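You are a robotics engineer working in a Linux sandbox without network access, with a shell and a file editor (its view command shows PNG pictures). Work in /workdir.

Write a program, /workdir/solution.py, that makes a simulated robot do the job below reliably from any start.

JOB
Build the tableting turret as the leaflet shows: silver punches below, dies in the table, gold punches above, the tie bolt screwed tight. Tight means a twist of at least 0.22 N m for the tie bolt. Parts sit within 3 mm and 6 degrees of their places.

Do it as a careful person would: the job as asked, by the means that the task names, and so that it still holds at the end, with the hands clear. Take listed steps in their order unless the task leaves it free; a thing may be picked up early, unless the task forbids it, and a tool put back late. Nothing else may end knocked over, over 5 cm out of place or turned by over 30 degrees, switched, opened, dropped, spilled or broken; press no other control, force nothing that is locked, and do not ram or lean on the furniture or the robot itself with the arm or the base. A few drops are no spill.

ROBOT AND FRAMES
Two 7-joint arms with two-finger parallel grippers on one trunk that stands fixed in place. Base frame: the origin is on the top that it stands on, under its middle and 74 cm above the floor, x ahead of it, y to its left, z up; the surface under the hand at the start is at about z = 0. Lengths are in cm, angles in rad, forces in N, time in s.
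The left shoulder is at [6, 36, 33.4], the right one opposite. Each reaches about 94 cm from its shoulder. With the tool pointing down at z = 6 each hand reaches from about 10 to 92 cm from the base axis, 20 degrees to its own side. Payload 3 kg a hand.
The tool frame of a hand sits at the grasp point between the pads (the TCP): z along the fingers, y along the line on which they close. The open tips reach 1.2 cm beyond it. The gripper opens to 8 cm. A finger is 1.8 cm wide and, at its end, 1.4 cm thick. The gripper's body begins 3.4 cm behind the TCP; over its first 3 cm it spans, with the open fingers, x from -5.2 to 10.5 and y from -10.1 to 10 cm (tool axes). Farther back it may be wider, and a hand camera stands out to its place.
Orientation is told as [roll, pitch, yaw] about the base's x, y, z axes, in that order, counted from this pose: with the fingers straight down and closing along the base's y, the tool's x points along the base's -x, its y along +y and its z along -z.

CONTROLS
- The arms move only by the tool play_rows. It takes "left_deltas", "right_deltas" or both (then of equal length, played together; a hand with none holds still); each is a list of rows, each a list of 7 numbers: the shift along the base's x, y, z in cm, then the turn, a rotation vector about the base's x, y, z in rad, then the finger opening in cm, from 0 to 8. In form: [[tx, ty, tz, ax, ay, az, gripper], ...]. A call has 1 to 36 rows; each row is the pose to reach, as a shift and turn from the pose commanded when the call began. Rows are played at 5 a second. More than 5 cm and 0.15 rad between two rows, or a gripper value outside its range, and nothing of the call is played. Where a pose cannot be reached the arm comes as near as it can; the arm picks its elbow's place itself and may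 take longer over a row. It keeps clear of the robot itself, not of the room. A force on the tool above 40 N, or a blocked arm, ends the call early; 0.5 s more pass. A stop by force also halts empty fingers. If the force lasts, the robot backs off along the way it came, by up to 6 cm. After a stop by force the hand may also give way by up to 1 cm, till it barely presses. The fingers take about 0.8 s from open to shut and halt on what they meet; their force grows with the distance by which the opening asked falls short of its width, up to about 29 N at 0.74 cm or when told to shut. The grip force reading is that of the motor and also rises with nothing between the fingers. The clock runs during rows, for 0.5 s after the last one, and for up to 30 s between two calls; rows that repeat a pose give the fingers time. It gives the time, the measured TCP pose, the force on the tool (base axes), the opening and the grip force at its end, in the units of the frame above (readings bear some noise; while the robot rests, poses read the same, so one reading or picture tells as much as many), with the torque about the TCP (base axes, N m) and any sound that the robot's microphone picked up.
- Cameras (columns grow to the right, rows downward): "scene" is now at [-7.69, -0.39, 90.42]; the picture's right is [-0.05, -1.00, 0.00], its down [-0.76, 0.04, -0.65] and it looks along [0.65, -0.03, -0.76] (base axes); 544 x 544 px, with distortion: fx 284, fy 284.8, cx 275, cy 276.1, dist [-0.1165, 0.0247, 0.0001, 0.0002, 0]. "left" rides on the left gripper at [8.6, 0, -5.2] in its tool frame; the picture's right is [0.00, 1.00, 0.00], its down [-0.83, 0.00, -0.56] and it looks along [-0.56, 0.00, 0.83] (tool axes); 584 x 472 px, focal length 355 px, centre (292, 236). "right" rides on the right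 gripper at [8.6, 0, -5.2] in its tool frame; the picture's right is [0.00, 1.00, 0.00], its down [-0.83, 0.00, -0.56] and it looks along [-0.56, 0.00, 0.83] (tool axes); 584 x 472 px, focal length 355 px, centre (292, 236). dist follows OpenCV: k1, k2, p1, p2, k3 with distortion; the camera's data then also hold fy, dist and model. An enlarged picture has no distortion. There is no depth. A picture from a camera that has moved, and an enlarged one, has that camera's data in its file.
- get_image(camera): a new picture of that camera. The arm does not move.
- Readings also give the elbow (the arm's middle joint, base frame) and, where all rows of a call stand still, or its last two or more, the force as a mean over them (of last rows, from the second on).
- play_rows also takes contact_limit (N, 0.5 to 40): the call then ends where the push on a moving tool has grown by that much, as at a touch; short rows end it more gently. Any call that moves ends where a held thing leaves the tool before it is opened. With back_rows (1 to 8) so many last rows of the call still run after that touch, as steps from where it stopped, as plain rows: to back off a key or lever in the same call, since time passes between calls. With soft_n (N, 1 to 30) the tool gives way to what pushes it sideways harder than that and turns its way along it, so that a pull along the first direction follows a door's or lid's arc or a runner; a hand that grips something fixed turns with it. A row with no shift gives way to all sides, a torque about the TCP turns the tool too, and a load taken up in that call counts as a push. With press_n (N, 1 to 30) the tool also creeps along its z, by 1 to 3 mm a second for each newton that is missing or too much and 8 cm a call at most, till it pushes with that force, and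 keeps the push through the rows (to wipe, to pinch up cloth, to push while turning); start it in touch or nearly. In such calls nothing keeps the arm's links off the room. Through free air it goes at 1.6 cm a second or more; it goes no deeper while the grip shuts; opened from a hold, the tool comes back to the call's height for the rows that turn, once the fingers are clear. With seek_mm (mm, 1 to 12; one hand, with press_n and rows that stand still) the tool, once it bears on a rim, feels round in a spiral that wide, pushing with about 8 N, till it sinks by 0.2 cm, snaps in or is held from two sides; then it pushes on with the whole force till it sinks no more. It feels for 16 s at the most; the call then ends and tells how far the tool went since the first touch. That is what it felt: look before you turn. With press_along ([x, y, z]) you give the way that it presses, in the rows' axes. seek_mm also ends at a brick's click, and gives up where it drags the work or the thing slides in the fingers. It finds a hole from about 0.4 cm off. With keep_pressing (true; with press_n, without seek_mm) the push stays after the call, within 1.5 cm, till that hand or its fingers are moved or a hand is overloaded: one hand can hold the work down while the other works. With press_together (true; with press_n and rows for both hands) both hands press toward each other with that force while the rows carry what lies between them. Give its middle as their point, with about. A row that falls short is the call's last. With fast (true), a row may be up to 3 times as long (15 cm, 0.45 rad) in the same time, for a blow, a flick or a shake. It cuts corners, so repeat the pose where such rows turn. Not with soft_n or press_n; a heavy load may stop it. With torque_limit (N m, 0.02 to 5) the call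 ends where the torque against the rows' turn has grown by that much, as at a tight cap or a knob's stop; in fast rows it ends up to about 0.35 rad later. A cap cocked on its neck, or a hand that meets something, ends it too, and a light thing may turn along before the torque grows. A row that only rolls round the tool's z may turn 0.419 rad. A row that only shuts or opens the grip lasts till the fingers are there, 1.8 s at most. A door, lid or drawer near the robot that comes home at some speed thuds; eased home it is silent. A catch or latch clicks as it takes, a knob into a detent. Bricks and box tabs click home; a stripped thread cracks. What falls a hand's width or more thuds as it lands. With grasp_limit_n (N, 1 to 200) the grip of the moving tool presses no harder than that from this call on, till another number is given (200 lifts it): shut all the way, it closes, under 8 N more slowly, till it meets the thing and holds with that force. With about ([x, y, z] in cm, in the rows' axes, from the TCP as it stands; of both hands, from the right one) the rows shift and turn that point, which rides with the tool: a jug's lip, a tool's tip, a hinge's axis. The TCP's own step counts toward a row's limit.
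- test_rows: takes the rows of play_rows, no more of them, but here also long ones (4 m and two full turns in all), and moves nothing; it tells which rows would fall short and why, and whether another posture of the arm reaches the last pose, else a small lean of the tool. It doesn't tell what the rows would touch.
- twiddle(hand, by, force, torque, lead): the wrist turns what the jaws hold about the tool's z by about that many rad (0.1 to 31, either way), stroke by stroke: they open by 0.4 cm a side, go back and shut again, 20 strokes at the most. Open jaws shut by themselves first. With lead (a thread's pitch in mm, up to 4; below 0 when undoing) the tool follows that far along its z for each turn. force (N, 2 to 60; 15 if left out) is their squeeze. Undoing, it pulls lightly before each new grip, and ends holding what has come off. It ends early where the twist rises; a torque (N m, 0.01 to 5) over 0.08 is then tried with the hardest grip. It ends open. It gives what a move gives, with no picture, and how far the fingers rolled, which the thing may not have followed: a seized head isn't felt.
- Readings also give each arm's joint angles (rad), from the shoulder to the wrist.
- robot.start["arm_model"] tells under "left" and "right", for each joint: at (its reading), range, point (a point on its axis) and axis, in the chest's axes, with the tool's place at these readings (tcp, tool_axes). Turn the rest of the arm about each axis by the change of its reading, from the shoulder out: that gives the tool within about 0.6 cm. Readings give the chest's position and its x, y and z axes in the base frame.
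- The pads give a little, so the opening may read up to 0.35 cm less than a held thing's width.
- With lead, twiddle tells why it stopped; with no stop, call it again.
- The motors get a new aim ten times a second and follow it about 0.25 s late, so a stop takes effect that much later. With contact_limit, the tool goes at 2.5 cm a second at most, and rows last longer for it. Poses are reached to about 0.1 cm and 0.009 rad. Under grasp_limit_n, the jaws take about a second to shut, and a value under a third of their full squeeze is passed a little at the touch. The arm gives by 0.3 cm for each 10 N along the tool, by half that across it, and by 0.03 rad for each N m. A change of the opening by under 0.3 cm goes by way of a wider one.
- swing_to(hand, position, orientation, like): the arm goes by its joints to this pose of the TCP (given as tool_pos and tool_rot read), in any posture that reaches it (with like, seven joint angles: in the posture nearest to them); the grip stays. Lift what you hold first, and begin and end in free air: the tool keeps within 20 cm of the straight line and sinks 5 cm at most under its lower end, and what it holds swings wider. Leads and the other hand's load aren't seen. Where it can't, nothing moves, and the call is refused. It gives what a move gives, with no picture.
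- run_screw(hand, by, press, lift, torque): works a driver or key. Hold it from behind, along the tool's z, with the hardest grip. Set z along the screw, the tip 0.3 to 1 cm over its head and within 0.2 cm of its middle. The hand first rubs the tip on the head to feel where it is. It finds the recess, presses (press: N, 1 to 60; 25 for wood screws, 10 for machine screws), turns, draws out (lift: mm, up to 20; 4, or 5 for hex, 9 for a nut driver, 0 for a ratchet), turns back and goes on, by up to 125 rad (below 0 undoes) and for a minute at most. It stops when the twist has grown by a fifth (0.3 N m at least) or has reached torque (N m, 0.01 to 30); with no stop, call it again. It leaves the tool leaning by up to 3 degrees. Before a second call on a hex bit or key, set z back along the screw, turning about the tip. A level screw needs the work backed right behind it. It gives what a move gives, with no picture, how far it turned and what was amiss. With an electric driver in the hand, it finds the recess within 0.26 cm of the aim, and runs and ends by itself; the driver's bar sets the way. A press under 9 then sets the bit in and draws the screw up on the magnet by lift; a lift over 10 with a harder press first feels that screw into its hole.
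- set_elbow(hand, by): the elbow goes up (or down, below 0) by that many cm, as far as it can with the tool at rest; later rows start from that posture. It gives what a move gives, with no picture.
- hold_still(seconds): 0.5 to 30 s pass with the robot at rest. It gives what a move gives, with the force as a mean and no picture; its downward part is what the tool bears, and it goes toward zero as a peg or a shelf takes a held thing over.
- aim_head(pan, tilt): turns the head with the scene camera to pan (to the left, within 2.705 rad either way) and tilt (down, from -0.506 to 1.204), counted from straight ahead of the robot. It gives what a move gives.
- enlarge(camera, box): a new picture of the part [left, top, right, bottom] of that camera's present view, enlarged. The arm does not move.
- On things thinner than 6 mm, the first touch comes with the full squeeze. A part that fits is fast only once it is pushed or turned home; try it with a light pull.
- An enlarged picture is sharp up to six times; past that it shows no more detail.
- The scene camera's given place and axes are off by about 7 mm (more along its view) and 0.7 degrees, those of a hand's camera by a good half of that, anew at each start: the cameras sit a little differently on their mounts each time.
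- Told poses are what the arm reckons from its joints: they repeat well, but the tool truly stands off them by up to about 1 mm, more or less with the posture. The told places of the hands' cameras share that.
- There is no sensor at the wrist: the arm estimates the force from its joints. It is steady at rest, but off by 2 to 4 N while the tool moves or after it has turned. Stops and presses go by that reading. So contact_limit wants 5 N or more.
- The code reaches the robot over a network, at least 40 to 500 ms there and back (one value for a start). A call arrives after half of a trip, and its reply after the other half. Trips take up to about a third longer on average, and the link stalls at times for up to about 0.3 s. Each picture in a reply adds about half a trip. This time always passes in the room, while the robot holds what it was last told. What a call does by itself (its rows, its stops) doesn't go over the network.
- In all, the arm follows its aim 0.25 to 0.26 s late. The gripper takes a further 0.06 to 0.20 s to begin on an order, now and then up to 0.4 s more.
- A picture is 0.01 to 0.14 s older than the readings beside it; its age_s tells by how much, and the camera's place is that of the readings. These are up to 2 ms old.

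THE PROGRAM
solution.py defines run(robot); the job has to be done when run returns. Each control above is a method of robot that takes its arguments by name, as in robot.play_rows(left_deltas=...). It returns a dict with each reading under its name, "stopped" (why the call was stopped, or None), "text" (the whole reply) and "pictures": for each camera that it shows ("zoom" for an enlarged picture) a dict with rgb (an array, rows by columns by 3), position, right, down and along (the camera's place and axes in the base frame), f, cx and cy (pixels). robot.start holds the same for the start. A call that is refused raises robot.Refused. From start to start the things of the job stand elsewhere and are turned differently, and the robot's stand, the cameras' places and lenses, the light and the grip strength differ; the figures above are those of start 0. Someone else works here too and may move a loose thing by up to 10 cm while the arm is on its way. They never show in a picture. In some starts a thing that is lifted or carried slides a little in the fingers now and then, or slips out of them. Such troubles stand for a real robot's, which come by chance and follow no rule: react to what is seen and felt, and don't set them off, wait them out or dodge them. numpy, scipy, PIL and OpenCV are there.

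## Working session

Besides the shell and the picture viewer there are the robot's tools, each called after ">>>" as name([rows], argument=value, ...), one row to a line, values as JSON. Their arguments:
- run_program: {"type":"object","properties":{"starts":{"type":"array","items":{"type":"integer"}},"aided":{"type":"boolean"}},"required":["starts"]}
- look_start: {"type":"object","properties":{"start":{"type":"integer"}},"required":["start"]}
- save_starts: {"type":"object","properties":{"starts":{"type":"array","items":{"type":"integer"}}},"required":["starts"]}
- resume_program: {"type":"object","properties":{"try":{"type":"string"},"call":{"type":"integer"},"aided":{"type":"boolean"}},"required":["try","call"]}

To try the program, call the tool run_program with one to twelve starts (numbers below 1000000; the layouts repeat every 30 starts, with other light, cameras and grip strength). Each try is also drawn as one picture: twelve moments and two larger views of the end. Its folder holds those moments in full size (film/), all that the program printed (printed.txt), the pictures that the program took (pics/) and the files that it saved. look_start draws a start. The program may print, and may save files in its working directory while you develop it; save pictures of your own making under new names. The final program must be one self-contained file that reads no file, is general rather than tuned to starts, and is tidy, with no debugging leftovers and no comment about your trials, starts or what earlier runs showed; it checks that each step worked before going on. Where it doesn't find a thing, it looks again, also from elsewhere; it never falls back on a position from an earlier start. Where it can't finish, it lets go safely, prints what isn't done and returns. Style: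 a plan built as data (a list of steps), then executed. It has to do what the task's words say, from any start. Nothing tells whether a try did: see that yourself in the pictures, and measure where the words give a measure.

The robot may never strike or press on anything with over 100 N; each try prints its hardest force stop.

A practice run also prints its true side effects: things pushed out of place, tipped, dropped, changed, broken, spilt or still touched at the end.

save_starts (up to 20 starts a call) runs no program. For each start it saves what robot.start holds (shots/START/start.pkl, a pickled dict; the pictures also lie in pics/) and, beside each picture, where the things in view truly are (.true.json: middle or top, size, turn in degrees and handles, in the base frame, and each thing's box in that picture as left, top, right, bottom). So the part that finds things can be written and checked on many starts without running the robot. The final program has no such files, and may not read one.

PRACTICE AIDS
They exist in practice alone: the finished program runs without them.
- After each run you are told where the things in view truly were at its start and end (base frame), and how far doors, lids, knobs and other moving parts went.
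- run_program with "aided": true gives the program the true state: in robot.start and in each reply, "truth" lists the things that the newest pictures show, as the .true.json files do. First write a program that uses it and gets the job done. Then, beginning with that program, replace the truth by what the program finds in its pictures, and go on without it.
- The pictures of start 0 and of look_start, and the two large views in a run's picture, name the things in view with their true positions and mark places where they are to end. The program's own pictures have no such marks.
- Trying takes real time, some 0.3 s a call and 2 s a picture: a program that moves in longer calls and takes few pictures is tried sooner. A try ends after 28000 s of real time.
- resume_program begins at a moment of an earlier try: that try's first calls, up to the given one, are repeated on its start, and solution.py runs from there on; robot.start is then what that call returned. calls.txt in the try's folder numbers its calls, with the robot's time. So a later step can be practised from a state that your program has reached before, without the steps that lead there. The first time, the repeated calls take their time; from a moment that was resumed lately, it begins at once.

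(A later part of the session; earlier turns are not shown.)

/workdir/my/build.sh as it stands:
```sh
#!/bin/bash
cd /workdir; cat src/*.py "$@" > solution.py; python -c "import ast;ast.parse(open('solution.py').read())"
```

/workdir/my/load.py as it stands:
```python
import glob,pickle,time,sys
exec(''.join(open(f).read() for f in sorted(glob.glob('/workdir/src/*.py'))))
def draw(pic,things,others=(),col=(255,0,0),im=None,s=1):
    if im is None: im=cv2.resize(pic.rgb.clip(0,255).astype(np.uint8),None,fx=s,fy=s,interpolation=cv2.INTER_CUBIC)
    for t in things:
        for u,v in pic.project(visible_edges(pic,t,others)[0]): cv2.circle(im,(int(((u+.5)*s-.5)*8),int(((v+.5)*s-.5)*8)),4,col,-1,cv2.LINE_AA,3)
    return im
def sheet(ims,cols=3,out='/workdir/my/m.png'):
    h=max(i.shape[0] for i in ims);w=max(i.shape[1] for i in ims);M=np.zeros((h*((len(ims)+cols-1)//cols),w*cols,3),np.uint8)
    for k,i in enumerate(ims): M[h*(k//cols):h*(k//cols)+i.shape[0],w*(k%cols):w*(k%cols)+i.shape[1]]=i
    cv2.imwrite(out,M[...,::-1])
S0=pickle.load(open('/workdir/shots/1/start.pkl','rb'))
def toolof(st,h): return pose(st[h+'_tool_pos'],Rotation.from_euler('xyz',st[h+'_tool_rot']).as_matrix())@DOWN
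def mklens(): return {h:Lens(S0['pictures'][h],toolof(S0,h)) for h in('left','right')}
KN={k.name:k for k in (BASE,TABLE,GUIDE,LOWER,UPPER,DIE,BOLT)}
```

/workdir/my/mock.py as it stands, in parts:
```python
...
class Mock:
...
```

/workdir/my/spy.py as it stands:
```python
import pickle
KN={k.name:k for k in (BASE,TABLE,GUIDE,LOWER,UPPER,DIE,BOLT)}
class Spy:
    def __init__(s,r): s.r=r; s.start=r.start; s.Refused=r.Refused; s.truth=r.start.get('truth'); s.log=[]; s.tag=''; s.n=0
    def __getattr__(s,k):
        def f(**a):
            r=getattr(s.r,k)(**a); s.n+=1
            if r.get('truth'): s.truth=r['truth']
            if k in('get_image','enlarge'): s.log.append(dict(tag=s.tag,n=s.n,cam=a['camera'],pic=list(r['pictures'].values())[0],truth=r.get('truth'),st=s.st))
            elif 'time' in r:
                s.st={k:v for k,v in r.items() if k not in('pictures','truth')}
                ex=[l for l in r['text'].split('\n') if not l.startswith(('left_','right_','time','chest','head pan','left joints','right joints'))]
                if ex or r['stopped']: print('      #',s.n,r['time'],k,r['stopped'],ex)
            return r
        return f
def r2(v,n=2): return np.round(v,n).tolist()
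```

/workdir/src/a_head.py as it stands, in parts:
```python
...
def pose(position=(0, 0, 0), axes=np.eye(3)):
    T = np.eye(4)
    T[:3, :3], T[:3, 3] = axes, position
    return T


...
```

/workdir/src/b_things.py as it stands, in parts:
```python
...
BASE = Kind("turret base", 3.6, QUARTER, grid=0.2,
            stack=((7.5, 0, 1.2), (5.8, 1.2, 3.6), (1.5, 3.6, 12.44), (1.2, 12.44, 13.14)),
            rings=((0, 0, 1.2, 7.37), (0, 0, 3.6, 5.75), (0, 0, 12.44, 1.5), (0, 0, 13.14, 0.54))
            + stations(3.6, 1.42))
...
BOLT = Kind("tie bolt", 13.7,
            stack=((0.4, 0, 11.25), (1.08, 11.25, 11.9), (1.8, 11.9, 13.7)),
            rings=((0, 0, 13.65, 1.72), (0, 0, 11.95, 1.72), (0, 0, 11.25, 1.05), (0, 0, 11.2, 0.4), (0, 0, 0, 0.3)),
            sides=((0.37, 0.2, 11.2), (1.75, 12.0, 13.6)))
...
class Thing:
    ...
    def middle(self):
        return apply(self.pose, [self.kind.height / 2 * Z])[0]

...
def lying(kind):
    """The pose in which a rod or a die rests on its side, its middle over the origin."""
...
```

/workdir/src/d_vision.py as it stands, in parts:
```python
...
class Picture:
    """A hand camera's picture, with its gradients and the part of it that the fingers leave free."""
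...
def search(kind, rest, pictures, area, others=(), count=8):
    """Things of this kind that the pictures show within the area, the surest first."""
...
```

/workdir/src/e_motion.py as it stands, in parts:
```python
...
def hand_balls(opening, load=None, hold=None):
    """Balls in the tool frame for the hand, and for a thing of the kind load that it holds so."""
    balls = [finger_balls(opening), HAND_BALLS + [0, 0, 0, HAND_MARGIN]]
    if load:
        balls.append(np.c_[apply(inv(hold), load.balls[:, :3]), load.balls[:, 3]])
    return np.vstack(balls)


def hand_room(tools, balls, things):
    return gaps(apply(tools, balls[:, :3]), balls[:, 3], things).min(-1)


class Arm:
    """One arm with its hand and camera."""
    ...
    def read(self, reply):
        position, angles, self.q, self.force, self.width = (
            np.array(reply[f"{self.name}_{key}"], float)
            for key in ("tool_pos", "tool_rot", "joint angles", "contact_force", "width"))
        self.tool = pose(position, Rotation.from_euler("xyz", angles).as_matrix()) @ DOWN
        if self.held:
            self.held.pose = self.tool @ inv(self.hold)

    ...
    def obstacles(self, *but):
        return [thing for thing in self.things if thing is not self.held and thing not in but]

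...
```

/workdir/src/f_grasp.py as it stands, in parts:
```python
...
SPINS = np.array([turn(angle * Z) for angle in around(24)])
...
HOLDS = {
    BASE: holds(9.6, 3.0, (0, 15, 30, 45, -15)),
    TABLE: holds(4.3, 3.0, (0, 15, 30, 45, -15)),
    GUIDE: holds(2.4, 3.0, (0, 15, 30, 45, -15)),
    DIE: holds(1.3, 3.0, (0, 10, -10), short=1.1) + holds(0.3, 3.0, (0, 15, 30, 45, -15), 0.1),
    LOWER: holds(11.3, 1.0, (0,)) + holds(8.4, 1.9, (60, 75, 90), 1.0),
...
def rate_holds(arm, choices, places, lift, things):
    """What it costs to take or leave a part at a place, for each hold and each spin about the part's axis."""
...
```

View /workdir/start0/pics/000_scene.png

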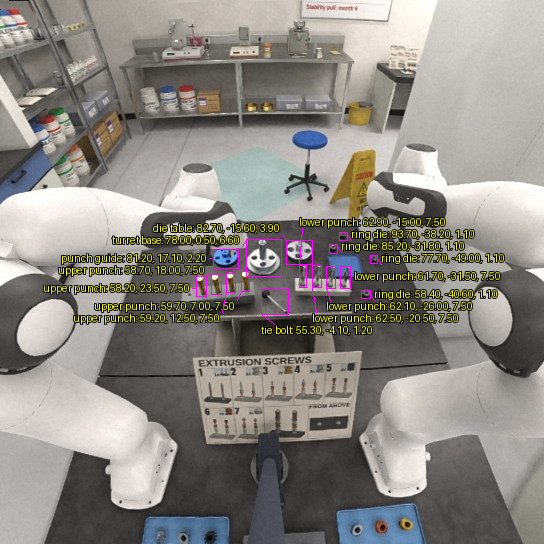

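```bash
cd /workdir && cat my/survey.txt | head -150; ls runs; cat my/t5.py my/t4.py my/mont.py; cat my/e2.py | head -50
```

```text
0 L [53.2, 14.61, 31.03] R [53.19, -37.36, 35.75] [-0.047, 0.857] [-7.69 -0.39 90.42] 16
     die table [([82.7, -15.6, 3.9], 82.0, 0)] {(11.6, 11.6, 7.7)}
     lower punch [([61.7, -31.5, 7.5], 86.0, 0), ([62.1, -26.0, 7.5], 86.0, 0), ([62.5, -20.5, 7.5], 86.0, 0), ([62.9, -15.0, 7.5], 86.0, 0)] {(2.5, 2.5, 13.3)}
     punch guide [([81.2, 17.1, 2.2], 21.0, 0)] {(10.8, 10.8, 4.4)}
     ring die [([58.4, -40.6, 1.1], -101.0, 0), ([77.7, -49.0, 1.1], 178.0, 0), ([93.7, -38.2, 1.1], -96.0, 0), ([85.2, -31.8, 1.1], -165.0, 0)] {(3.0, 3.0, 2.2)}
     tie bolt [([55.3, -4.1, 1.2], 133.0, 83)] {(3.6, 3.6, 13.7)}
     turret base [([78.0, 0.5, 6.6], 89.0, 0)] {(15.0, 15.0, 13.1)}
     upper punch [([59.7, 7.0, 7.5], 95.0, 0), ([59.2, 12.5, 7.5], 95.0, 0), ([58.7, 18.0, 7.5], 95.0, 0), ([58.2, 23.5, 7.5], 95.0, 0)] {(2.5, 2.5, 13.3)}
1 L [52.06, 39.83, 35.01] R [60.52, -10.58, 32.29] [-0.075, 1.124] [-9.52 -0.49 88.43] 16
     die table [([16.1, 18.7, 3.9], -91.0, 0)] {(11.6, 11.6, 7.7)}
     lower punch [([41.5, 34.3, 7.5], -87.0, 0), ([41.8, 28.8, 7.5], -87.0, 0), ([42.1, 23.3, 7.5], -87.0, 0), ([42.5, 17.9, 7.5], -87.0, 0)] {(2.5, 2.5, 13.3)}
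     punch guide [([24.9, -18.3, 2.2], -100.0, 0)] {(10.8, 10.8, 4.4)}
     ring die [([40.2, 2.8, 1.1], 176.0, 0), ([25.1, 34.6, 1.5], 137.0, 0), ([28.4, 14.2, 1.1], 115.0, 0), ([35.8, 42.3, 1.1], 82.0, 0)] {(3.0, 3.0, 2.2)}
     tie bolt [([31.5, -40.8, 1.2], 117.0, 83)] {(3.6, 3.6, 13.7)}
     turret base [([25.5, 3.0, 6.6], -90.0, 0)] {(15.0, 15.0, 13.1)}
     upper punch [([45.9, -5.3, 7.5], -102.0, 0), ([44.7, -10.7, 7.5], -102.0, 0), ([43.5, -16.1, 7.5], -102.0, 0), ([42.3, -21.4, 7.5], -102.0, 0)] {(2.5, 2.5, 13.3)}
2 L [53.14, 12.82, 34.3] R [54.47, -39.66, 35.22] [0.04, 0.878] [-7.81  0.34 90.24] 16
     die table [([75.5, -18.6, 3.9], 105.0, 0)] {(11.6, 11.6, 7.7)}
     lower punch [([60.2, -31.2, 7.5], 82.0, 0), ([61.0, -25.8, 7.5], 82.0, 0), ([61.8, -20.3, 7.5], 82.0, 0), ([62.5, -14.9, 7.5], 82.0, 0)] {(2.5, 2.5, 13.3)}
     punch guide [([86.2, 23.6, 2.2], 95.0, 0)] {(10.8, 10.8, 4.4)}
     ring die [([88.6, -13.1, 1.1], -167.0, 0), ([86.7, -36.1, 1.1], -91.0, 0), ([73.9, -36.6, 1.5], -60.0, 0), ([51.3, -37.1, 1.1], -132.0, 0)] {(3.0, 3.0, 2.2)}
     tie bolt [([59.0, 33.4, 1.2], -2.0, 83)] {(3.6, 3.6, 13.7)}
     turret base [([77.4, -1.1, 6.6], 99.0, 0)] {(15.0, 15.0, 13.1)}
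     upper punch [([60.9, -3.5, 7.5], 88.0, 0), ([61.1, 2.0, 7.5], 88.0, 0), ([61.3, 7.5, 7.5], 88.0, 0), ([61.5, 13.0, 7.5], 88.0, 0)] {(2.5, 2.5, 13.3)}
3 L [62.71, 21.95, 31.14] R [50.04, -28.96, 30.96] [-0.133, 0.766] [-7.27 -1.16 91.19] 16
     die table [([75.5, -18.6, 3.9], 111.0, 0)] {(11.6, 11.6, 7.7)}
     lower punch [([55.0, -28.8, 7.5], 80.0, 0), ([56.0, -23.3, 7.5], 80.0, 0), ([56.9, -17.9, 7.5], 80.0, 0), ([57.9, -12.5, 7.5], 80.0, 0)] {(2.5, 2.5, 13.3)}
     punch guide [([80.8, 20.4, 2.2], -91.0, 0)] {(10.8, 10.8, 4.4)}
     ring die [([81.3, -37.9, 1.5], 148.0, 0), ([78.0, -32.0, 1.5], 105.0, 0), ([65.3, -47.6, 1.1], 50.0, 0), ([59.0, -35.9, 1.1], 103.0, 0)] {(3.0, 3.0, 2.2)}
     tie bolt [([58.2, 18.3, 1.2], -2.0, 83)] {(3.6, 3.6, 13.7)}
     turret base [([85.9, -1.0, 6.6], 84.0, 0)] {(15.0, 15.0, 13.1)}
     upper punch [([65.1, 4.2, 7.5], 83.0, 0), ([65.8, 9.7, 7.5], 83.0, 0), ([66.4, 15.1, 7.5], 83.0, 0), ([67.1, 20.6, 7.5], 83.0, 0)] {(2.5, 2.5, 13.3)}
4 L [56.98, 8.61, 30.15] R [48.81, -33.26, 30.52] [-0.082, 0.88] [-7.85 -0.67 90.23] 16
     die table [([89.9, -5.3, 3.9], 88.0, 0)] {(11.6, 11.6, 7.7)}
     lower punch [([60.7, -32.6, 7.5], 89.0, 0), ([60.8, -27.1, 7.5], 89.0, 0), ([61.0, -21.6, 7.5], 89.0, 0), ([61.1, -16.2, 7.5], 89.0, 0)] {(2.5, 2.5, 13.3)}
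     punch guide [([86.2, 12.1, 2.2], -3.0, 0)] {(10.8, 10.8, 4.4)}
     ring die [([93.2, -27.1, 1.1], -177.0, 0), ([81.3, -15.0, 1.1], 111.0, 0), ([92.4, -21.4, 1.1], 175.0, 0), ([69.8, -38.7, 1.5], -58.0, 0)] {(3.0, 3.0, 2.2)}
     tie bolt [([52.4, 15.6, 1.2], 32.0, 83)] {(3.6, 3.6, 13.7)}
     turret base [([74.5, -3.0, 6.6], 90.0, 0)] {(15.0, 15.0, 13.1)}
     upper punch [([60.8, 4.2, 7.5], 87.0, 0), ([61.1, 9.7, 7.5], 87.0, 0), ([61.4, 15.2, 7.5], 87.0, 0), ([61.7, 20.7, 7.5], 87.0, 0)] {(2.5, 2.5, 13.3)}
5 L [52.79, 18.66, 29.47] R [47.93, -22.75, 34.85] [-0.079, 0.922] [-8.1  -0.62 89.89] 16
     die table [([84.6, -20.0, 3.9], -95.0, 0)] {(11.6, 11.6, 7.7)}
     lower punch [([61.0, -31.2, 7.5], 90.0, 0), ([61.0, -25.7, 7.5], 90.0, 0), ([61.0, -20.2, 7.5], 90.0, 0), ([61.0, -14.7, 7.5], 90.0, 0)] {(2.5, 2.5, 13.3)}
     punch guide [([80.7, 22.5, 2.2], -167.0, 0)] {(10.8, 10.8, 4.4)}
     ring die [([70.8, -22.6, 1.1], -73.0, 0), ([52.6, -22.5, 1.1], -173.0, 0), ([93.1, -42.8, 1.1], 166.0, 0), ([64.2, -45.2, 1.1], -15.0, 0)] {(3.0, 3.0, 2.2)}
     tie bolt [([61.2, 32.2, 1.2], -125.0, 83)] {(3.6, 3.6, 13.7)}
     turret base [([78.8, -0.9, 6.6], 116.0, 0)] {(15.0, 15.0, 13.1)}
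     upper punch [([54.0, -3.4, 7.5], 80.0, 0), ([55.0, 2.0, 7.5], 80.0, 0), ([55.9, 7.4, 7.5], 80.0, 0), ([56.9, 12.9, 7.5], 80.0, 0)] {(2.5, 2.5, 13.3)}
6 L [56.36, 21.89, 34.27] R [52.81, -28.86, 31.6] [0.009, 0.791] [-7.320e+00  7.000e-02  9.098e+01] 16
     die table [([73.3, -18.8, 3.9], 94.0, 0)] {(11.6, 11.6, 7.7)}
     lower punch [([56.3, -28.9, 7.5], 79.0, 0), ([57.4, -23.5, 7.5], 79.0, 0), ([58.5, -18.1, 7.5], 79.0, 0), ([59.5, -12.7, 7.5], 79.0, 0)] {(2.5, 2.5, 13.3)}
     punch guide [([71.5, 26.3, 2.2], 77.0, 0)] {(10.8, 10.8, 4.4)}
     ring die [([75.3, -35.9, 1.5], 158.0, 0), ([44.5, -34.1, 1.1], -41.0, 0), ([83.5, -20.4, 1.1], -13.0, 0), ([73.8, -47.2, 1.1], 160.0, 0)] {(3.0, 3.0, 2.2)}
     tie bolt [([51.7, 29.8, 1.2], 151.0, 83)] {(3.6, 3.6, 13.7)}
     turret base [([75.6, -2.5, 6.6], 95.0, 0)] {(15.0, 15.0, 13.1)}
     upper punch [([55.9, -2.8, 7.5], 80.0, 0), ([56.9, 2.6, 7.5], 80.0, 0), ([57.9, 8.0, 7.5], 80.0, 0), ([58.9, 13.4, 7.5], 80.0, 0)] {(2.5, 2.5, 13.3)}
7 L [59.43, 21.15, 31.36] R [46.39, -26.5, 32.45] [0.087, 0.962] [-8.36  0.67 89.58] 16
     die table [([78.8, -19.7, 3.9], 93.0, 0)] {(11.6, 11.6, 7.7)}
     lower punch [([62.4, -31.6, 7.5], 96.0, 0), ([61.8, -26.1, 7.5], 96.0, 0), ([61.2, -20.6, 7.5], 96.0, 0), ([60.6, -15.2, 7.5], 96.0, 0)] {(2.5, 2.5, 13.3)}
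     punch guide [([78.1, 25.5, 2.2], 118.0, 0)] {(10.8, 10.8, 4.4)}
     ring die [([87.6, -33.0, 1.1], 10.0, 0), ([85.0, -48.3, 1.1], 41.0, 0), ([56.4, -8.7, 1.1], 87.0, 0), ([60.0, -40.4, 1.1], 166.0, 0)] {(3.0, 3.0, 2.2)}
     tie bolt [([55.7, 36.4, 1.2], 45.0, 83)] {(3.6, 3.6, 13.7)}
     turret base [([76.3, -0.1, 6.6], 10.0, 0)] {(15.0, 15.0, 13.1)}
     upper punch [([61.1, -1.8, 7.5], 108.0, 0), ([59.4, 3.4, 7.5], 108.0, 0), ([57.7, 8.7, 7.5], 108.0, 0), ([55.9, 13.9, 7.5], 108.0, 0)] {(2.5, 2.5, 13.3)}
8 L [61.15, 9.37, 31.76] R [50.55, -40.06, 28.38] [-0.138, 0.848] [-7.71 -1.15 90.49] 16
     die table [([75.0, -19.5, 3.9], 102.0, 0)] {(11.6, 11.6, 7.7)}
     lower punch [([61.6, -35.2, 7.5], 89.0, 0), ([61.7, -29.7, 7.5], 89.0, 0), ([61.8, -24.2, 7.5], 89.0, 0), ([61.9, -18.7, 7.5], 89.0, 0)] {(2.5, 2.5, 13.3)}
     punch guide [([86.1, 21.8, 2.2], -64.0, 0)] {(10.8, 10.8, 4.4)}
     ring die [([49.4, -30.0, 1.1], 154.0, 0), ([53.5, -13.2, 1.1], -114.0, 0), ([72.5, -46.7, 1.1], 81.0, 0), ([87.1, -14.1, 1.1], -150.0, 0)] {(3.0, 3.0, 2.2)}
     tie bolt [([54.3, -1.6, 1.2], -174.0, 83)] {(3.6, 3.6, 13.7)}
     turret base [([75.6, -0.3, 6.6], 82.0, 0)] {(15.0, 15.0, 13.1)}
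     upper punch [([61.0, 3.0, 7.5], 90.0, 0), ([61.0, 8.5, 7.5], 90.0, 0), ([61.0, 14.0, 7.5], 90.0, 0), ([61.0, 19.5, 7.5], 90.0, 0)] {(2.5, 2.5, 13.3)}
9 L [61.53, 22.25, 29.07] R [49.26, -31.78, 31.58] [-0.012, 0.717] [-6.96 -0.11 91.63] 16
     die table [([75.5, -19.5, 3.9], 99.0, 0)] {(11.6, 11.6, 7.7)}
     lower punch [([54.6, -25.6, 7.5], 66.0, 0), ([56.8, -20.6, 7.5], 66.0, 0), ([59.1, -15.6, 7.5], 66.0, 0), ([61.4, -10.6, 7.5], 66.0, 0)] {(2.5, 2.5, 13.3)}
     punch guide [([78.8, 23.2, 2.2], 110.0, 0)] {(10.8, 10.8, 4.4)}
     ring die [([54.9, -35.4, 1.1], 27.0, 0), ([77.3, -37.8, 1.5], 64.0, 0), ([60.6, -41.0, 1.1], 72.0, 0), ([88.0, -25.6, 1.1], 24.0, 0)] {(3.0, 3.0, 2.2)}
     tie bolt [([68.1, 40.1, 1.2], 77.0, 83)] {(3.6, 3.6, 13.7)}
     turret base [([82.5, -1.5, 6.6], -18.0, 0)] {(15.0, 15.0, 13.1)}
     upper punch [([58.1, -1.7, 7.5], 86.0, 0), ([58.6, 3.8, 7.5], 86.0, 0), ([59.0, 9.2, 7.5], 86.0, 0), ([59.4, 14.7, 7.5], 86.0, 0)] {(2.5, 2.5, 13.3)}
10 L [58.58, 24.19, 33.04] R [44.74, -18.62, 25.36] [-0.162, 1.124] [-9.59 -1.05 88.42] 16
     die table [([28.8, 9.6, 3.9], -74.0, 0)] {(11.6, 11.6, 7.7)}
     lower punch [([44.1, 22.7, 7.5], -90.0, 0), ([44.2, 17.2, 7.5], -90.0, 0), ([44.2, 11.7, 7.5], -90.0, 0), ([44.2, 6.2, 7.5], -90.0, 0)] {(2.5, 2.5, 13.3)}
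     punch guide [([22.6, -28.9, 2.2], -164.0, 0)] {(10.8, 10.8, 4.4)}
     ring die [([8.4, 9.8, 1.1], -11.0, 0), ([36.1, 32.0, 1.1], 115.0, 0), ([15.2, 3.7, 1.1], -6.0, 0), ([27.4, 28.2, 1.5], 146.0, 0)] {(3.0, 3.0, 2.2)}
     tie bolt [([45.9, -29.9, 1.2], 175.0, 83)] {(3.6, 3.6, 13.7)}
     turret base [([24.8, -7.4, 6.6], -92.0, 0)] {(15.0, 15.0, 13.1)}
     upper punch [([38.5, -16.7, 7.5], -92.0, 0), ([38.3, -22.2, 7.5], -92.0, 0), ([38.1, -27.7, 7.5], -92.0, 0), ([37.9, -33.2, 7.5], -92.0, 0)] {(2.5, 2.5, 13.3)}
11 L [61.32, 24.8, 27.16] R [47.14, -23.87, 33.5] [-0.026, 0.908] [-7.99 -0.22 90.01] 16
     die table [([72.6, -14.7, 3.9], -95.0, 0)] {(11.6, 11.6, 7.7)}
     lower punch [([57.9, -28.8, 7.5], 101.0, 0), ([56.9, -23.4, 7.5], 101.0, 0), ([55.8, -18.0, 7.5], 101.0, 0), ([54.8, -12.6, 7.5], 101.0, 0)] {(2.5, 2.5, 13.3)}
     punch guide [([84.7, 24.6, 2.2], -70.0, 0)] {(10.8, 10.8, 4.4)}
     ring die [([58.4, -37.3, 1.1], 71.0, 0), ([69.5, -24.9, 1.1], 153.0, 0), ([63.6, -49.1, 1.1], -102.0, 0), ([88.3, -6.4, 1.1], -90.0, 0)] {(3.0, 3.0, 2.2)}
     tie bolt [([49.7, 27.4, 1.2], 154.0, 83)] {(3.6, 3.6, 13.7)}
     turret base [([81.9, 5.0, 6.6], -86.0, 0)] {(15.0, 15.0, 13.1)}
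     upper punch [([61.4, 5.9, 7.5], 87.0, 0), ([61.7, 11.4, 7.5], 87.0, 0), ([62.0, 16.8, 7.5], 87.0, 0), ([62.3, 22.3, 7.5], 87.0, 0)] {(2.5, 2.5, 13.3)}
12 L [59.77, 22.29, 35.91] R [61.6, -29.35, 33.72] [0.065, 0.686] [-6.84  0.58 91.91] 16
     die table [([73.1, -19.7, 3.9], 107.0, 0)] {(11.6, 11.6, 7.7)}
     lower punch [([59.6, -25.1, 7.5], 93.0, 0), ([59.4, -19.6, 7.5], 93.0, 0), ([59.1, -14.1, 7.5], 93.0, 0), ([58.8, -8.6, 7.5], 93.0, 0)] {(2.5, 2.5, 13.3)}
     punch guide [([84.5, 14.3, 2.2], 93.0, 0)] {(10.8, 10.8, 4.4)}
     ring die [([72.2, -35.7, 1.5], -96.0, 0), ([82.5, -47.6, 1.1], -31.0, 0), ([57.9, -42.7, 1.1], 77.0, 0), ([86.8, -28.0, 1.1], -120.0, 0)] {(3.0, 3.0, 2.2)}
     tie bolt [([52.4, 27.5, 1.2], 159.0, 83)] {(3.6, 3.6, 13.7)}
     turret base [([76.2, -1.5, 6.6], 97.0, 0)] {(15.0, 15.0, 13.1)}
     upper punch [([62.7, 5.7, 7.5], 93.0, 0), ([62.4, 11.2, 7.5], 93.0, 0), ([62.1, 16.7, 7.5], 93.0, 0), ([61.8, 22.2, 7.5], 93.0, 0)] {(2.5, 2.5, 13.3)}
13 L [46.34, 31.98, 34.42] R [54.87, -11.39, 31.72] [0.007, 1.166] [-9.830e+00  5.000e-02  8.817e+01] 16
     die table [([25.0, 14.5, 3.9], -78.0, 0)] {(11.6, 11.6, 7.7)}
     lower punch [([43.6, 25.4, 7.5], -90.0, 0), ([43.6, 19.9, 7.5], -90.0, 0), ([43.6, 14.4, 7.5], -90.0, 0), ([43.5, 8.9, 7.5], -90.0, 0)] {(2.5, 2.5, 13.3)}
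     punch guide [([19.3, -23.5, 2.2], 117.0, 0)] {(10.8, 10.8, 4.4)}
     ring die [([11.1, -3.0, 1.1], -158.0, 0), ([12.2, 15.1, 1.1], 137.0, 0), ([14.0, 23.0, 1.1], 12.0, 0), ([39.9, 38.2, 1.1], 122.0, 0)] {(3.0, 3.0, 2.2)}
     tie bolt [([40.0, -32.9, 1.2], -174.0, 83)] {(3.6, 3.6, 13.7)}
     turret base [([26.0, -2.9, 6.6], -95.0, 0)] {(15.0, 15.0, 13.1)}
     upper punch [([45.3, 1.1, 7.5], -94.0, 0), ([44.9, -4.4, 7.5], -94.0, 0), ([44.5, -9.8, 7.5], -94.0, 0), ([44.1, -15.3, 7.5], -94.0, 0)] {(2.5, 2.5, 13.3)}
14 L [52.75, 44.31, 28.0] R [59.78, -4.72, 28.09] [0.063, 1.127] [-9.54  0.4  88.41] 16
     die table [([19.1, 18.3, 3.9], -89.0, 0)] {(11.6, 11.6, 7.7)}
     lower punch [([39.6, 35.6, 7.5], -93.0, 0), ([39.3, 30.1, 7.5], -93.0, 0), ([39.0, 24.6, 7.5], -93.0, 0), ([38.6, 19.1, 7.5], -93.0, 0)] {(2.5, 2.5, 13.3)}
     punch guide [([24.6, -19.6, 2.2], 102.0, 0)] {(10.8, 10.8, 4.4)}
     ring die [([7.4, 23.0, 1.1], 82.0, 0), ([47.5, 24.9, 1.1], -108.0, 0), ([40.1, 47.1, 1.1], 91.0, 0), ([57.5, 25.6, 1.1], 134.0, 0)] {(3.0, 3.0, 2.2)}
     tie bolt [([38.6, -38.3, 1.2], -114.0, 83)] {(3.6, 3.6, 13.7)}
     turret base [([19.0, -1.0, 6.6], 140.0, 0)] {(15.0, 15.0, 13.1)}
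     upper punch [([39.1, 0.3, 7.5], -92.0, 0), ([38.9, -5.1, 7.5], -92.0, 0), ([38.7, -10.6, 7.5], -92.0, 0), ([38.6, -16.1, 7.5], -92.0, 0)] {(2.5, 2.5, 13.3)}
15 L [56.99, 4.51, 33.79] R [49.59, -33.84, 26.11] [-0.161, 0.799] [-7.47 -1.37 90.91] 16
     die table [([79.8, -19.2, 3.9], 83.0, 0)] {(11.6, 11.6, 7.7)}
     lower punch [([62.2, -33.3, 7.5], 98.0, 0), ([61.4, -27.8, 7.5], 98.0, 0), ([60.7, -22.4, 7.5], 98.0, 0), ([59.9, -16.9, 7.5], 98.0, 0)] {(2.5, 2.5, 13.3)}
     punch guide [([78.8, 15.8, 2.2], 167.0, 0)] {(10.8, 10.8, 4.4)}
     ring die [([51.5, -37.6, 1.1], 69.0, 0), ([61.8, -50.0, 1.1], -151.0, 0), ([78.0, -47.7, 1.1], -57.0, 0), ([52.1, -28.1, 1.1], 3.0, 0)] {(3.0, 3.0, 2.2)}
     tie bolt [([60.4, -5.2, 1.2], -49.0, 83)] {(3.6, 3.6, 13.7)}
     turret base [([78.3, -3.2, 6.6], 94.0, 0)] {(15.0, 15.0, 13.1)}
     upper punch [([54.6, 6.9, 7.5], 69.0, 0), ([56.6, 12.0, 7.5], 69.0, 0), ([58.5, 17.1, 7.5], 69.0, 0), ([60.5, 22.3, 7.5], 69.0, 0)] {(2.5, 2.5, 13.3)}
16 L [58.22, 10.03, 26.59] R [54.14, -35.49, 31.96] [-0.012, 0.812] [-7.42 -0.1  90.8 ] 16
     die table [([88.3, -17.6, 3.9], 18.0, 0)] {(11.6, 11.6, 7.7)}
     lower punch [([58.0, -32.2, 7.5], 92.0, 0), ([57.8, -26.7, 7.5], 92.0, 0), ([57.6, -21.2, 7.5], 92.0, 0), ([57.4, -15.7, 7.5], 92.0, 0)] {(2.5, 2.5, 13.3)}
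     punch guide [([73.8, 22.0, 2.2], -14.0, 0)] {(10.8, 10.8, 4.4)}
     ring die [([61.2, -42.4, 1.1], -11.0, 0), ([57.4, -5.2, 1.1], 97.0, 0), ([89.2, -43.0, 1.1], 48.0, 0), ([92.9, -37.3, 1.1], -111.0, 0)] {(3.0, 3.0, 2.2)}
     tie bolt [([49.5, 25.5, 1.2], -177.0, 83)] {(3.6, 3.6, 13.7)}
     turret base [([75.8, 1.9, 6.6], -147.0, 0)] {(15.0, 15.0, 13.1)}
     upper punch [([59.7, 4.8, 7.5], 89.0, 0), ([59.8, 10.3, 7.5], 89.0, 0), ([59.8, 15.8, 7.5], 89.0, 0), ([59.9, 21.3, 7.5], 89.0, 0)] {(2.5, 2.5, 13.3)}
17 L [59.3, 32.35, 33.65] R [52.6, -23.27, 30.44] [0.035, 1.143] [-9.66  0.22 88.3 ] 16
     die table [([19.0, 9.5, 3.9], 169.0, 0)] {(11.6, 11.6, 7.7)}
     lower punch [([38.2, 19.2, 7.5], -93.0, 0), ([37.9, 13.7, 7.5], -93.0, 0), ([37.7, 8.2, 7.5], -93.0, 0), ([37.4, 2.7, 7.5], -93.0, 0)] {(2.5, 2.5, 13.3)}
     punch guide [([26.6, -26.9, 2.2], -24.0, 0)] {(10.8, 10.8, 4.4)}
     ring die [([53.3, 28.3, 1.1], 109.0, 0), ([45.1, 5.0, 1.1], 85.0, 0), ([37.8, 34.1, 1.1], 161.0, 0), ([31.3, 39.9, 1.1], -51.0, 0)] {(3.0, 3.0, 2.2)}
     tie bolt [([30.2, -8.2, 1.2], -70.0, 83)] {(3.6, 3.6, 13.7)}
     turret base [([16.2, -8.9, 6.6], 77.0, 0)] {(15.0, 15.0, 13.1)}
     upper punch [([40.7, -12.5, 7.5], -93.0, 0), ([40.4, -18.0, 7.5], -93.0, 0), ([40.1, -23.5, 7.5], -93.0, 0), ([39.7, -28.9, 7.5], -93.0, 0)] {(2.5, 2.5, 13.3)}
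18 L [59.8, 16.29, 29.75] R [54.57, -39.63, 25.77] [0.058, 0.82] [-7.49  0.48 90.73] 16
     die table [([76.3, -18.8, 3.9], 102.0, 0)] {(11.6, 11.6, 7.7)}
     lower punch [([62.5, -33.1, 7.5], 92.0, 0), ([62.3, -27.6, 7.5], 92.0, 0), ([62.1, -22.1, 7.5], 92.0, 0), ([62.0, -16.6, 7.5], 92.0, 0)] {(2.5, 2.5, 13.3)}
     punch guide [([85.0, 23.0, 2.2], 103.0, 0)] {(10.8, 10.8, 4.4)}
     ring die [([91.5, -29.1, 1.1], -41.0, 0), ([52.9, -32.0, 1.1], 59.0, 0), ([88.9, -7.9, 1.1], 73.0, 0), ([70.2, -34.3, 1.5], 60.0, 0)] {(3.0, 3.0, 2.2)}
     tie bolt [([52.1, 33.1, 1.2], -161.0, 83)] {(3.6, 3.6, 13.7)}
002_start1
004_start1
005_start1
006_start1
007_start14
007_start8
008_start11
008_start19
008_start24
008_start3
008_start4
008_start9
009_start1
010_start1
011_start1
012_start1
013_start31
013_start61
exec(open('/workdir/my/load.py').read())
ims=[]
for run in sorted(glob.glob('runs/00[78]*')):
    D=pickle.load(open(run+'/log.pkl','rb'));ln=mklens()
    P=[(e['tag'],Picture(e['pic'],ln[e['cam']],8)) for e in D['log'] if e['cam']!='scene']
    mid=[p for t,p in P if t=='mid']
    print(run);W=[]
    for k in (LEAFLET,LOWER_RACK,UPPER_RACK):
      for ps in ([mid] if k is LEAFLET else [[p] for p in mid]):
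        t=time.time();f=search(k,np.eye(4),ps,BENCH,count=8);print(' ',k.name,round(time.time()-t,1),[(x.pose[:2,3].round(1).tolist(),round(np.degrees(heading(x.pose))),round(float(x.support),2)) for x in f[:3]]);W+=f[:1]
    ims+=[cv2.resize(draw(p,W,[]),None,fx=.7,fy=.7) for p in mid]
sheet(ims,4)
exec(open('/workdir/my/load.py').read())
from scipy.optimize import minimize
def near(p,r): return np.array([p[:2]-r,p[:2]+r])
def calib(run):
    D=pickle.load(open(run+'/log.pkl','rb'));ln=mklens()
    P=[(e['tag'],Picture(e['pic'],ln[e['cam']],8)) for e in D['log'] if e['cam']!='scene']
    W=[Thing(KN[t['name']],pose([*t['centre'][:2],t['foot_top_z'][0]])@turn(np.radians(t['yaw'])*Z)) for t in D['truth'] if t['name'] in KN and t['name']!='tie bolt']
    T0=[t.pose.copy() for t in W];S=[]
    for tag,p in P:
        for t in W:
            if t.kind is LOWER or visible_edges(p,t,W)[2]<0.6: continue
            O=[o for o in W if o is not t]
            f=search(t.kind,pose(t.pose[2,3]*Z),[p],near(t.middle,t.kind.stack[0][0]+4),O,2)
            if f and f[0].support>0.8:
                g=f[0];a=heading(t.pose)-heading(g.pose);g.pose=g.pose@turn((a-(wrap(a,QUARTER) if t.kind.period else 0))*Z)
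                for s in sight(p,g,O,0.1): s.thing=t;S.append(s)
    for w in (3,1,.3,.2): adjust(S,w,ON_TABLE,list(ln.values()))
    return D,P,W,T0,S,ln
if __name__=='__main__':
  for run in sorted(glob.glob('runs/00[78]*')):
    D,P,W,T0,S,ln=calib(run)
    E=np.array([(t.pose-T)[:2,3] for t,T in zip(W,T0) if t.kind is not LOWER])
    print(run,len(S),[(l.error*[1,1,1,100,100,100,100]).round(2) for l in ln.values()],'bias',E.mean(0).round(3),'sd',E.std(0).round(3))
    pics=[p for t,p in P]
    for k,x0 in((LOWER,[22,6,3.2,1.4]),(UPPER,[27.5,6.2,5.4,1.08])):
        c=np.array([t['centre'] for t in D['truth'] if t['name']==k.name]);d=c[3]-c[0];c=c.mean(0) if k is LOWER else c[2]
        def mk(x): return Thing(block('r',*x[3:6],rings=tuple((s,0,x[5],x[6]) for s in (LOWER_SLOTS if k is LOWER else UPPER_SLOTS))),pose([x[0],x[1],0])@turn(x[2]*Z))
        x=np.r_[c[:2],np.arctan2(d[1],d[0]),x0]
        for rng in (0.5,0.25,0.1):
          for i in (4,5,3,0,1):
            v=np.linspace(-rng,rng,7);sc=[sum(np.prod(support(p,mk(x+a*np.eye(7)[i]),[])) for p in pics) for a in v];x[i]+=v[np.argmax(ndimage.gaussian_filter1d(sc,.5))]
        print('   ',k.name,(x[:2]-c[:2]).round(2),x[3:].round(2))
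import sys
from PIL import Image, ImageDraw
def mont(files,out,cols=3,scale=1.0):
    ims=[Image.open(f).convert('RGB') for f in files]
    ims=[i.resize((int(i.width*scale),int(i.height*scale)),Image.LANCZOS) for i in ims]
    w=max(i.width for i in ims);h=max(i.height for i in ims)
    rows=(len(ims)+cols-1)//cols
    M=Image.new('RGB',(w*cols,h*rows))
    for k,(i,f) in enumerate(zip(ims,files)):
        ImageDraw.Draw(i).text((3,3),f.split('/')[-1],fill='red')
        M.paste(i,(w*(k%cols),h*(k//cols)))
    M.save(out)
if __name__=='__main__':
    mont(sys.argv[4:],sys.argv[1],int(sys.argv[2]),float(sys.argv[3]))
def run(robot):
    R=Spy(robot); W=[Thing(POLE,pose())]+[Thing(PEDESTAL,pose((6,y,0))) for y in(36,-36)]
    L,Rt=Arm('left',R,W),Arm('right',R,W); L.other,Rt.other=Rt,L; arms=[L,Rt]
    for a in arms: a.line(pose((45-a.tool[2,3])*Z)@a.tool,20)
    L.park(); Rt.travel(Rt.kinematics.solve([pose((45,-10,42))@DOWN])[0][0]); out=[]
    def probe(name,A,B,yaw,tilt=0):
        Rr=turn(yaw*Z)@turn(tilt*Y)@DOWN; w=rotvec(Rr@inv(Rt.aim)).tolist()
        pts=np.linspace(A,B,30)
        rows=[[0,0,0,*(np.array(w)/2),5]]+[[*(p-Rt.aim[:3,3]),*w,5] for p in pts]
        r=robot.test_rows(right_deltas=np.array(rows).tolist()); out.append((name,pts,Rr,r['text'])); print(name,A,B,yaw,tilt,r['text'][:330])
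    for yaw in (0,1.57,-1.57,3.1):
        probe('pole front',[29,0,3],[0,0,3],yaw)
        probe('pole front hi',[29,0,22],[0,0,22],yaw)
        probe('pole left',[29,17,3],[0,17,3],yaw)
        probe('other ped',[35,30,3],[6,30,3],yaw)
        probe('own',[49,-36,5],[20,-36,5],yaw)
        probe('own hi',[49,-36,25],[20,-36,25],yaw)
        probe('other arm',[40,20,10],[40,49,10],yaw)
    probe('own tilt',[49,-36,5],[20,-36,5],0,0.5)
    probe('own tilt',[49,-36,5],[20,-36,5],3.1,-0.3)
    pickle.dump(dict(out=out,q=Rt.q,ql=L.q),open('log.pkl','wb'))
```

```bash
cd /workdir && sed -e 's/^        for t,s in zip(P\[LOWER\],STATIONS).*$//' -e 's/^        for t,s in zip(P\[DIE\],STATIONS).*$//' my/e1.py > my/e3.py && my/build.sh my/spy.py my/e3.py && echo ok
```

```text
ok
```

>>> run_program(starts=[1], aided=true)

```text
start 1: the program crashed; ended at 118 s after 67 calls; force stops 0; side effects: none; picture: runs/014_start1/film.png
truly, at the start (base frame, cm): turret base middle [25.5, 3.0, 6.6], turned -90.0 degrees; die table middle [16.1, 18.7, 3.9], turned -91.0 degrees; punch guide middle [24.9, -18.3, 2.2], turned -100.0 degrees; lower punch middle [41.5, 34.3, 7.5], turned -87.0 degrees; ring die middle [40.2, 2.8, 1.1], turned 176.0 degrees; upper punch middle [45.9, -5.3, 7.5], turned -102.0 degrees; lower punch middle [41.8, 28.8, 7.5], turned -87.0 degrees; ring die middle [25.1, 34.6, 1.5], turned 137.0 degrees; upper punch middle [44.7, -10.7, 7.5], turned -102.0 degrees; lower punch middle [42.1, 23.3, 7.5], turned -87.0 degrees; ring die middle [28.4, 14.2, 1.1], turned 115.0 degrees; upper punch middle [43.5, -16.1, 7.5], turned -102.0 degrees; lower punch middle [42.5, 17.9, 7.5], turned -87.0 degrees; ring die middle [35.8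, 42.3, 1.1], turned 82.0 degrees; upper punch middle [42.3, -21.4, 7.5], turned -102.0 degrees; tie bolt middle [31.5, -40.8, 1.2], turned 117.0 degrees
truly, at the end (base frame, cm): turret base middle [25.5, 3.0, 6.6], turned -90.0 degrees; die table middle [25.5, 3.0, 16.3], turned -1.0 degrees; punch guide middle [25.4, 3.0, 21.6], turned -90.0 degrees; lower punch middle [41.5, 34.3, 7.5], turned -87.0 degrees; upper punch middle [45.9, -5.3, 7.5], turned -102.0 degrees; lower punch middle [41.8, 28.8, 7.5], turned -87.0 degrees; ring die middle [25.1, 34.6, 1.5], turned 137.0 degrees; upper punch middle [44.7, -10.7, 7.5], turned -102.0 degrees; lower punch middle [42.1, 23.3, 7.5], turned -87.0 degrees; ring die middle [28.4, 14.2, 1.1], turned 115.0 degrees; upper punch middle [43.5, -16.1, 7.5], turned -102.0 degrees; lower punch middle [42.5, 17.9, 7.5], turned -87.0 degrees; ring die middle [35.8, 42.3, 1.1], turned 82.0 degrees; upper punch middle [42.3, -21.4, 7.5], turned -102.0 degrees; tie bolt middle [31.5, -40.8, 1.2], turned 117.0 degrees; grey punch block middle [43.5, -16.1, 2.7], turned -102.0 degrees
18.42, 6.1] err [0.07, 0.0, 0.03] [-0.003, -0.002, 0.003] F [-1.8, -0.2, -0.2] w 4.4 0.1
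   50 89.9 at [24.91, -18.42, 3.6] err [0.09, -0.01, -0.0] [-0.003, -0.002, 0.003] F [-0.7, -1.1, 0.7] w 4.4 0.1
   51 91.5 shut [24.91, -18.42, 3.6] err [0.04, 0.07, -0.01] [-0.002, -0.001, 0.003] F [-0.6, -0.4, 0.6] w 3.0 26.4
   off [-0.08, 0.04, 0.0]
   52 92.8 lift [24.91, -18.42, 6.6] err [0.07, 0.03, 0.03] [-0.002, -0.001, 0.003] F [-0.3, 0.3, -6.1] w 3.0 25.9
   put 0.26 0
   54 97.2 hover [25.48, 3.0, 27.73] err [0.01, 0.02, 0.02] [0.002, -0.002, 0.001] F [-0.9, -0.9, -4.2] w 3.0 25.9
   anchor 0.58 [0.08, -0.04, 0.12] [25.51, 2.91, 16.41] -90.7 ([25.5, 3.0, 16.3], -1.0, 0, [12.4, 20.1])
   held 0.24 [0.13, 0.05, -0.24] [0.001, 0.002, 0.012] [25.44, 2.97, 26.36] -91.3 ([25.5, 3.0, 26.4], -90.0, 0, [24.1, 28.6])
   56 99.2 entry [25.57, 2.96, 24.23] err [0.01, -0.07, -0.0] [0.003, -0.003, -0.002] F [-1.4, -0.8, -3.7] w 3.0 26.4
      # 57 101.2 play_rows stopped in row 6 (left hand): the force on the tool changed by as much as was asked; the commanded pose now lies on the row's line, as far along as the tool got ["stopped in row 6 (left hand): the force on the tool changed by as much as was asked; the commanded pose now lies on the row's line, as far along as the tool got"]
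   57 101.2 in [25.57, 2.96, 23.03] err [-0.06, -0.03, 0.45] [0.001, -0.001, -0.002] F [0.6, -0.1, -3.6] w 3.0 25.5
   58 102.5 open [25.57, 2.96, 23.03] err [-0.04, -0.07, 0.48] [0.001, -0.001, -0.002] F [1.6, -0.7, -0.7] w 4.4 0.1
   59 104.1 back [25.49, 2.93, 30.48] err [0.01, 0.06, 0.06] [0.0, -0.0, 0.0] F [1.0, 0.1, -1.3] w 4.4 0.0
   RESULT [25.51, 2.91, 21.64] ([25.4, 3.0, 21.6], -90.0, 0, [19.4, 23.8]) ([25.5, 3.0, 6.6], -90.0, 0, [0.0, 13.1])
[([32.43, -40.71, 1.2], 0.55), ([29.13, -41.8, 1.2], 0.45), ([30.72, -41.29, 1.2], 0.42), ([34.38, -39.65, 1.2], 0.37)] ([31.5, -40.8, 1.2], 117.0, 83, [-2.2, 4.5])
tie bolt
Traceback (most recent call last):
  File "solution.py", line 965, in run
    install(bolt,pose(12.59*Z),guide,11.25,3)
    ~~~~~~~^^^^^^^^^^^^^^^^^^^^^^^^^^^^^^^^^^
  File "solution.py", line 923, in install
    cost,a,h,j,q=best; print('  ',a.name,round(cost,2),HOLDS[k].index(h),j)
    ^^^^^^^^^^^^
ValueError: not enough values to unpack (expected 5, got 1)
```

```bash
cd /workdir && ls runs/014_start1/pics | tail -8; python my/mont.py my/m.png 2 1.0 $(ls runs/014_start1/pics/*.png | tail -4); tail -8 runs/014_start1/calls.txt | cut -c1-200
```

```text
061_zoom.json
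061_zoom.png
070_zoom.json
070_zoom.png
076_left.json
076_left.png
085_right.json
085_right.png
60 104.3 s get_image
61 107.8 s swing_to
62 109.2 s swing_to
63 110.5 s swing_to
64 113.7 s swing_to
65 115.7 s swing_to
66 117.7 s swing_to
67 117.9 s get_image
```

View /workdir/my/m.png

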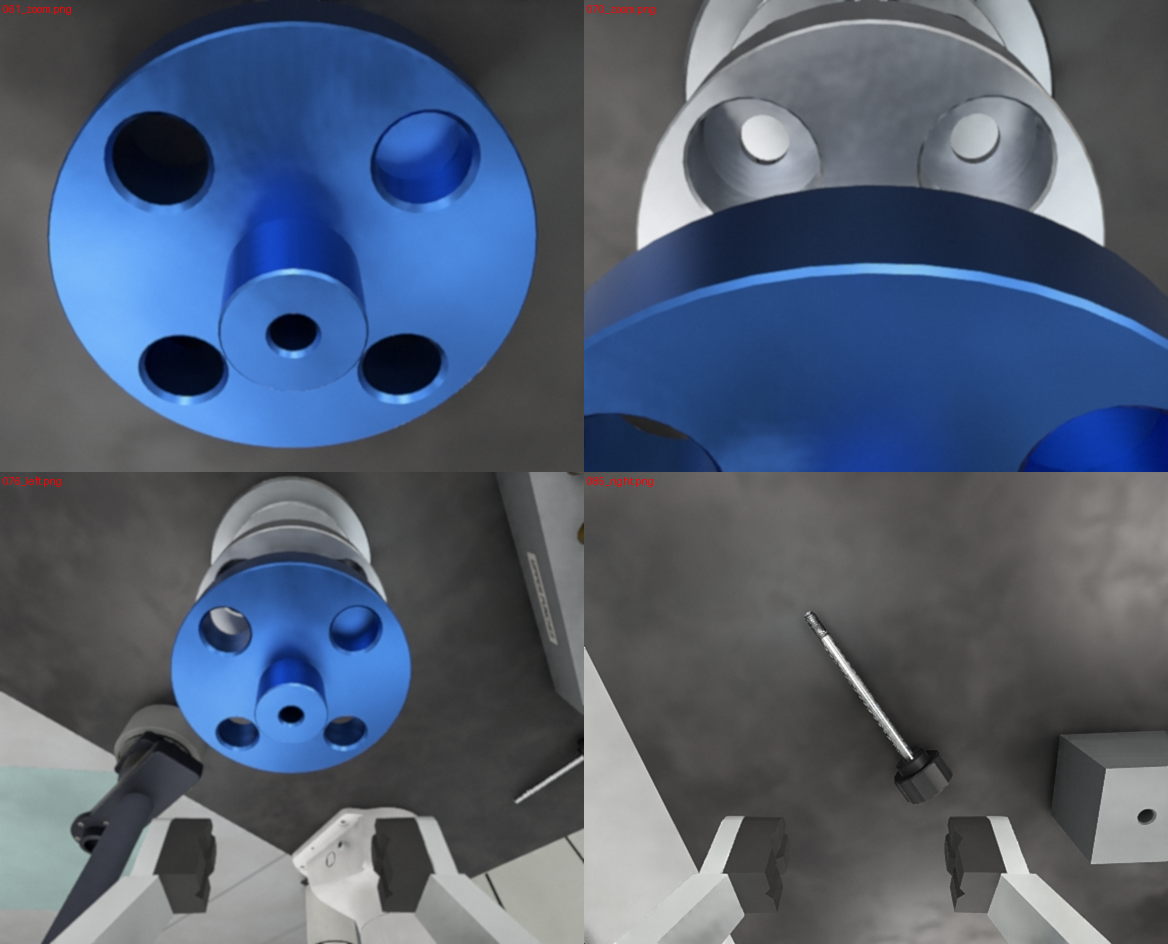

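```bash
cd /workdir && cat > my/t6.py <<'EOF'
exec(open('/workdir/my/load.py').read())
exec(open('/workdir/my/mock.py').read())
D=pickle.load(open('runs/014_start1/log.pkl','rb'));ln=mklens()
for h in ln: ln[h].error=D['lens'][h]
e=D['log'][-1];p=Picture(e['pic'],ln[e['cam']],8)
c=np.array([31.5,-40.8])
f=search(BOLT,lying(BOLT),[p],np.array([c-16,c+16]))
print([(x.middle.round(1),round(x.support,2)) for x in f])
im=draw(p,f[:1],s=3)[300:1100,500:1300]
sheet([im],1)
KA={k.name:k for k in globals().values() if isinstance(k,Kind)}
W=[Thing(KA[n],T) for n,T in D['W']]
R=Mock(1);L,Rt=Arm('left',R,W),Arm('right',R,W); L.other,Rt.other=Rt,L
bolt=[t for t in W if t.kind is BOLT][0];base=[t for t in W if t.kind is BASE][0]
print(bolt.pose.round(2))
for a in(L,Rt):
    hs=HOLDS[BOLT];O=a.obstacles(bolt)
    print(rate_holds(a,hs,[bolt.pose],3,O)[0].round(1))
    print(rate_holds(a,hs,[base.pose@pose(15.8*Z)],12,O)[0].round(1))
    T=bolt.pose@SPINS@hs[0].tool
    print(hand_room(T,hand_balls(2.2),O).round(2))
EOF
python my/t6.py
```

```text
[(array([ 32.4, -40.7,   1.2]), np.float64(0.52)), (array([ 29.1, -41.8,   1.2]), np.float64(0.45)), (array([ 30.7, -41.3,   1.2]), np.float64(0.42)), (array([ 37.5, -38.8,   1.2]), np.float64(0.38)), (array([ 43.7, -27. ,   1.2]), np.float64(0.33)), (array([ 34.4, -39.7,   1.2]), np.float64(0.33))]
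[[ 1.100e-01 -3.400e-01  9.300e-01  2.603e+01]
 [ 4.000e-02  9.400e-01  3.400e-01 -4.303e+01]
 [-9.900e-01 -0.000e+00  1.200e-01  4.000e-01]
 [ 0.000e+00  0.000e+00  0.000e+00  1.000e+00]]
[[inf inf inf inf inf inf inf inf inf inf inf inf inf inf inf inf inf inf
  inf inf inf inf inf inf]]
[[inf 1.1 1.2 1.1 0.9 0.7 0.8 0.7 0.7 0.8 1.1 1.8 inf inf inf inf inf inf
  inf inf inf inf inf inf]]
[-18.87 -18.35 -16.81 -14.37 -12.71 -11.15  -9.24  -7.63  -5.66  -3.3
  -0.72  -0.26   0.26  -0.26  -0.72  -3.3   -5.66  -7.63  -9.24 -11.15
 -12.71 -14.37 -16.81 -18.35]
[[inf inf inf inf inf inf inf inf inf inf inf inf inf inf inf inf inf inf
  inf inf inf inf inf inf]]
[[inf 1.5 1.  0.8 0.7 0.7 0.8 0.9 inf inf 2.  3.5 inf inf inf inf inf inf
  inf inf inf inf inf inf]]
[-18.87 -18.35 -16.81 -14.37 -12.71 -11.15  -9.24  -7.63  -5.66  -3.3
  -0.72  -0.26   0.26  -0.26  -0.72  -3.3   -5.66  -7.63  -9.24 -11.15
 -12.71 -14.37 -16.81 -18.35]
```

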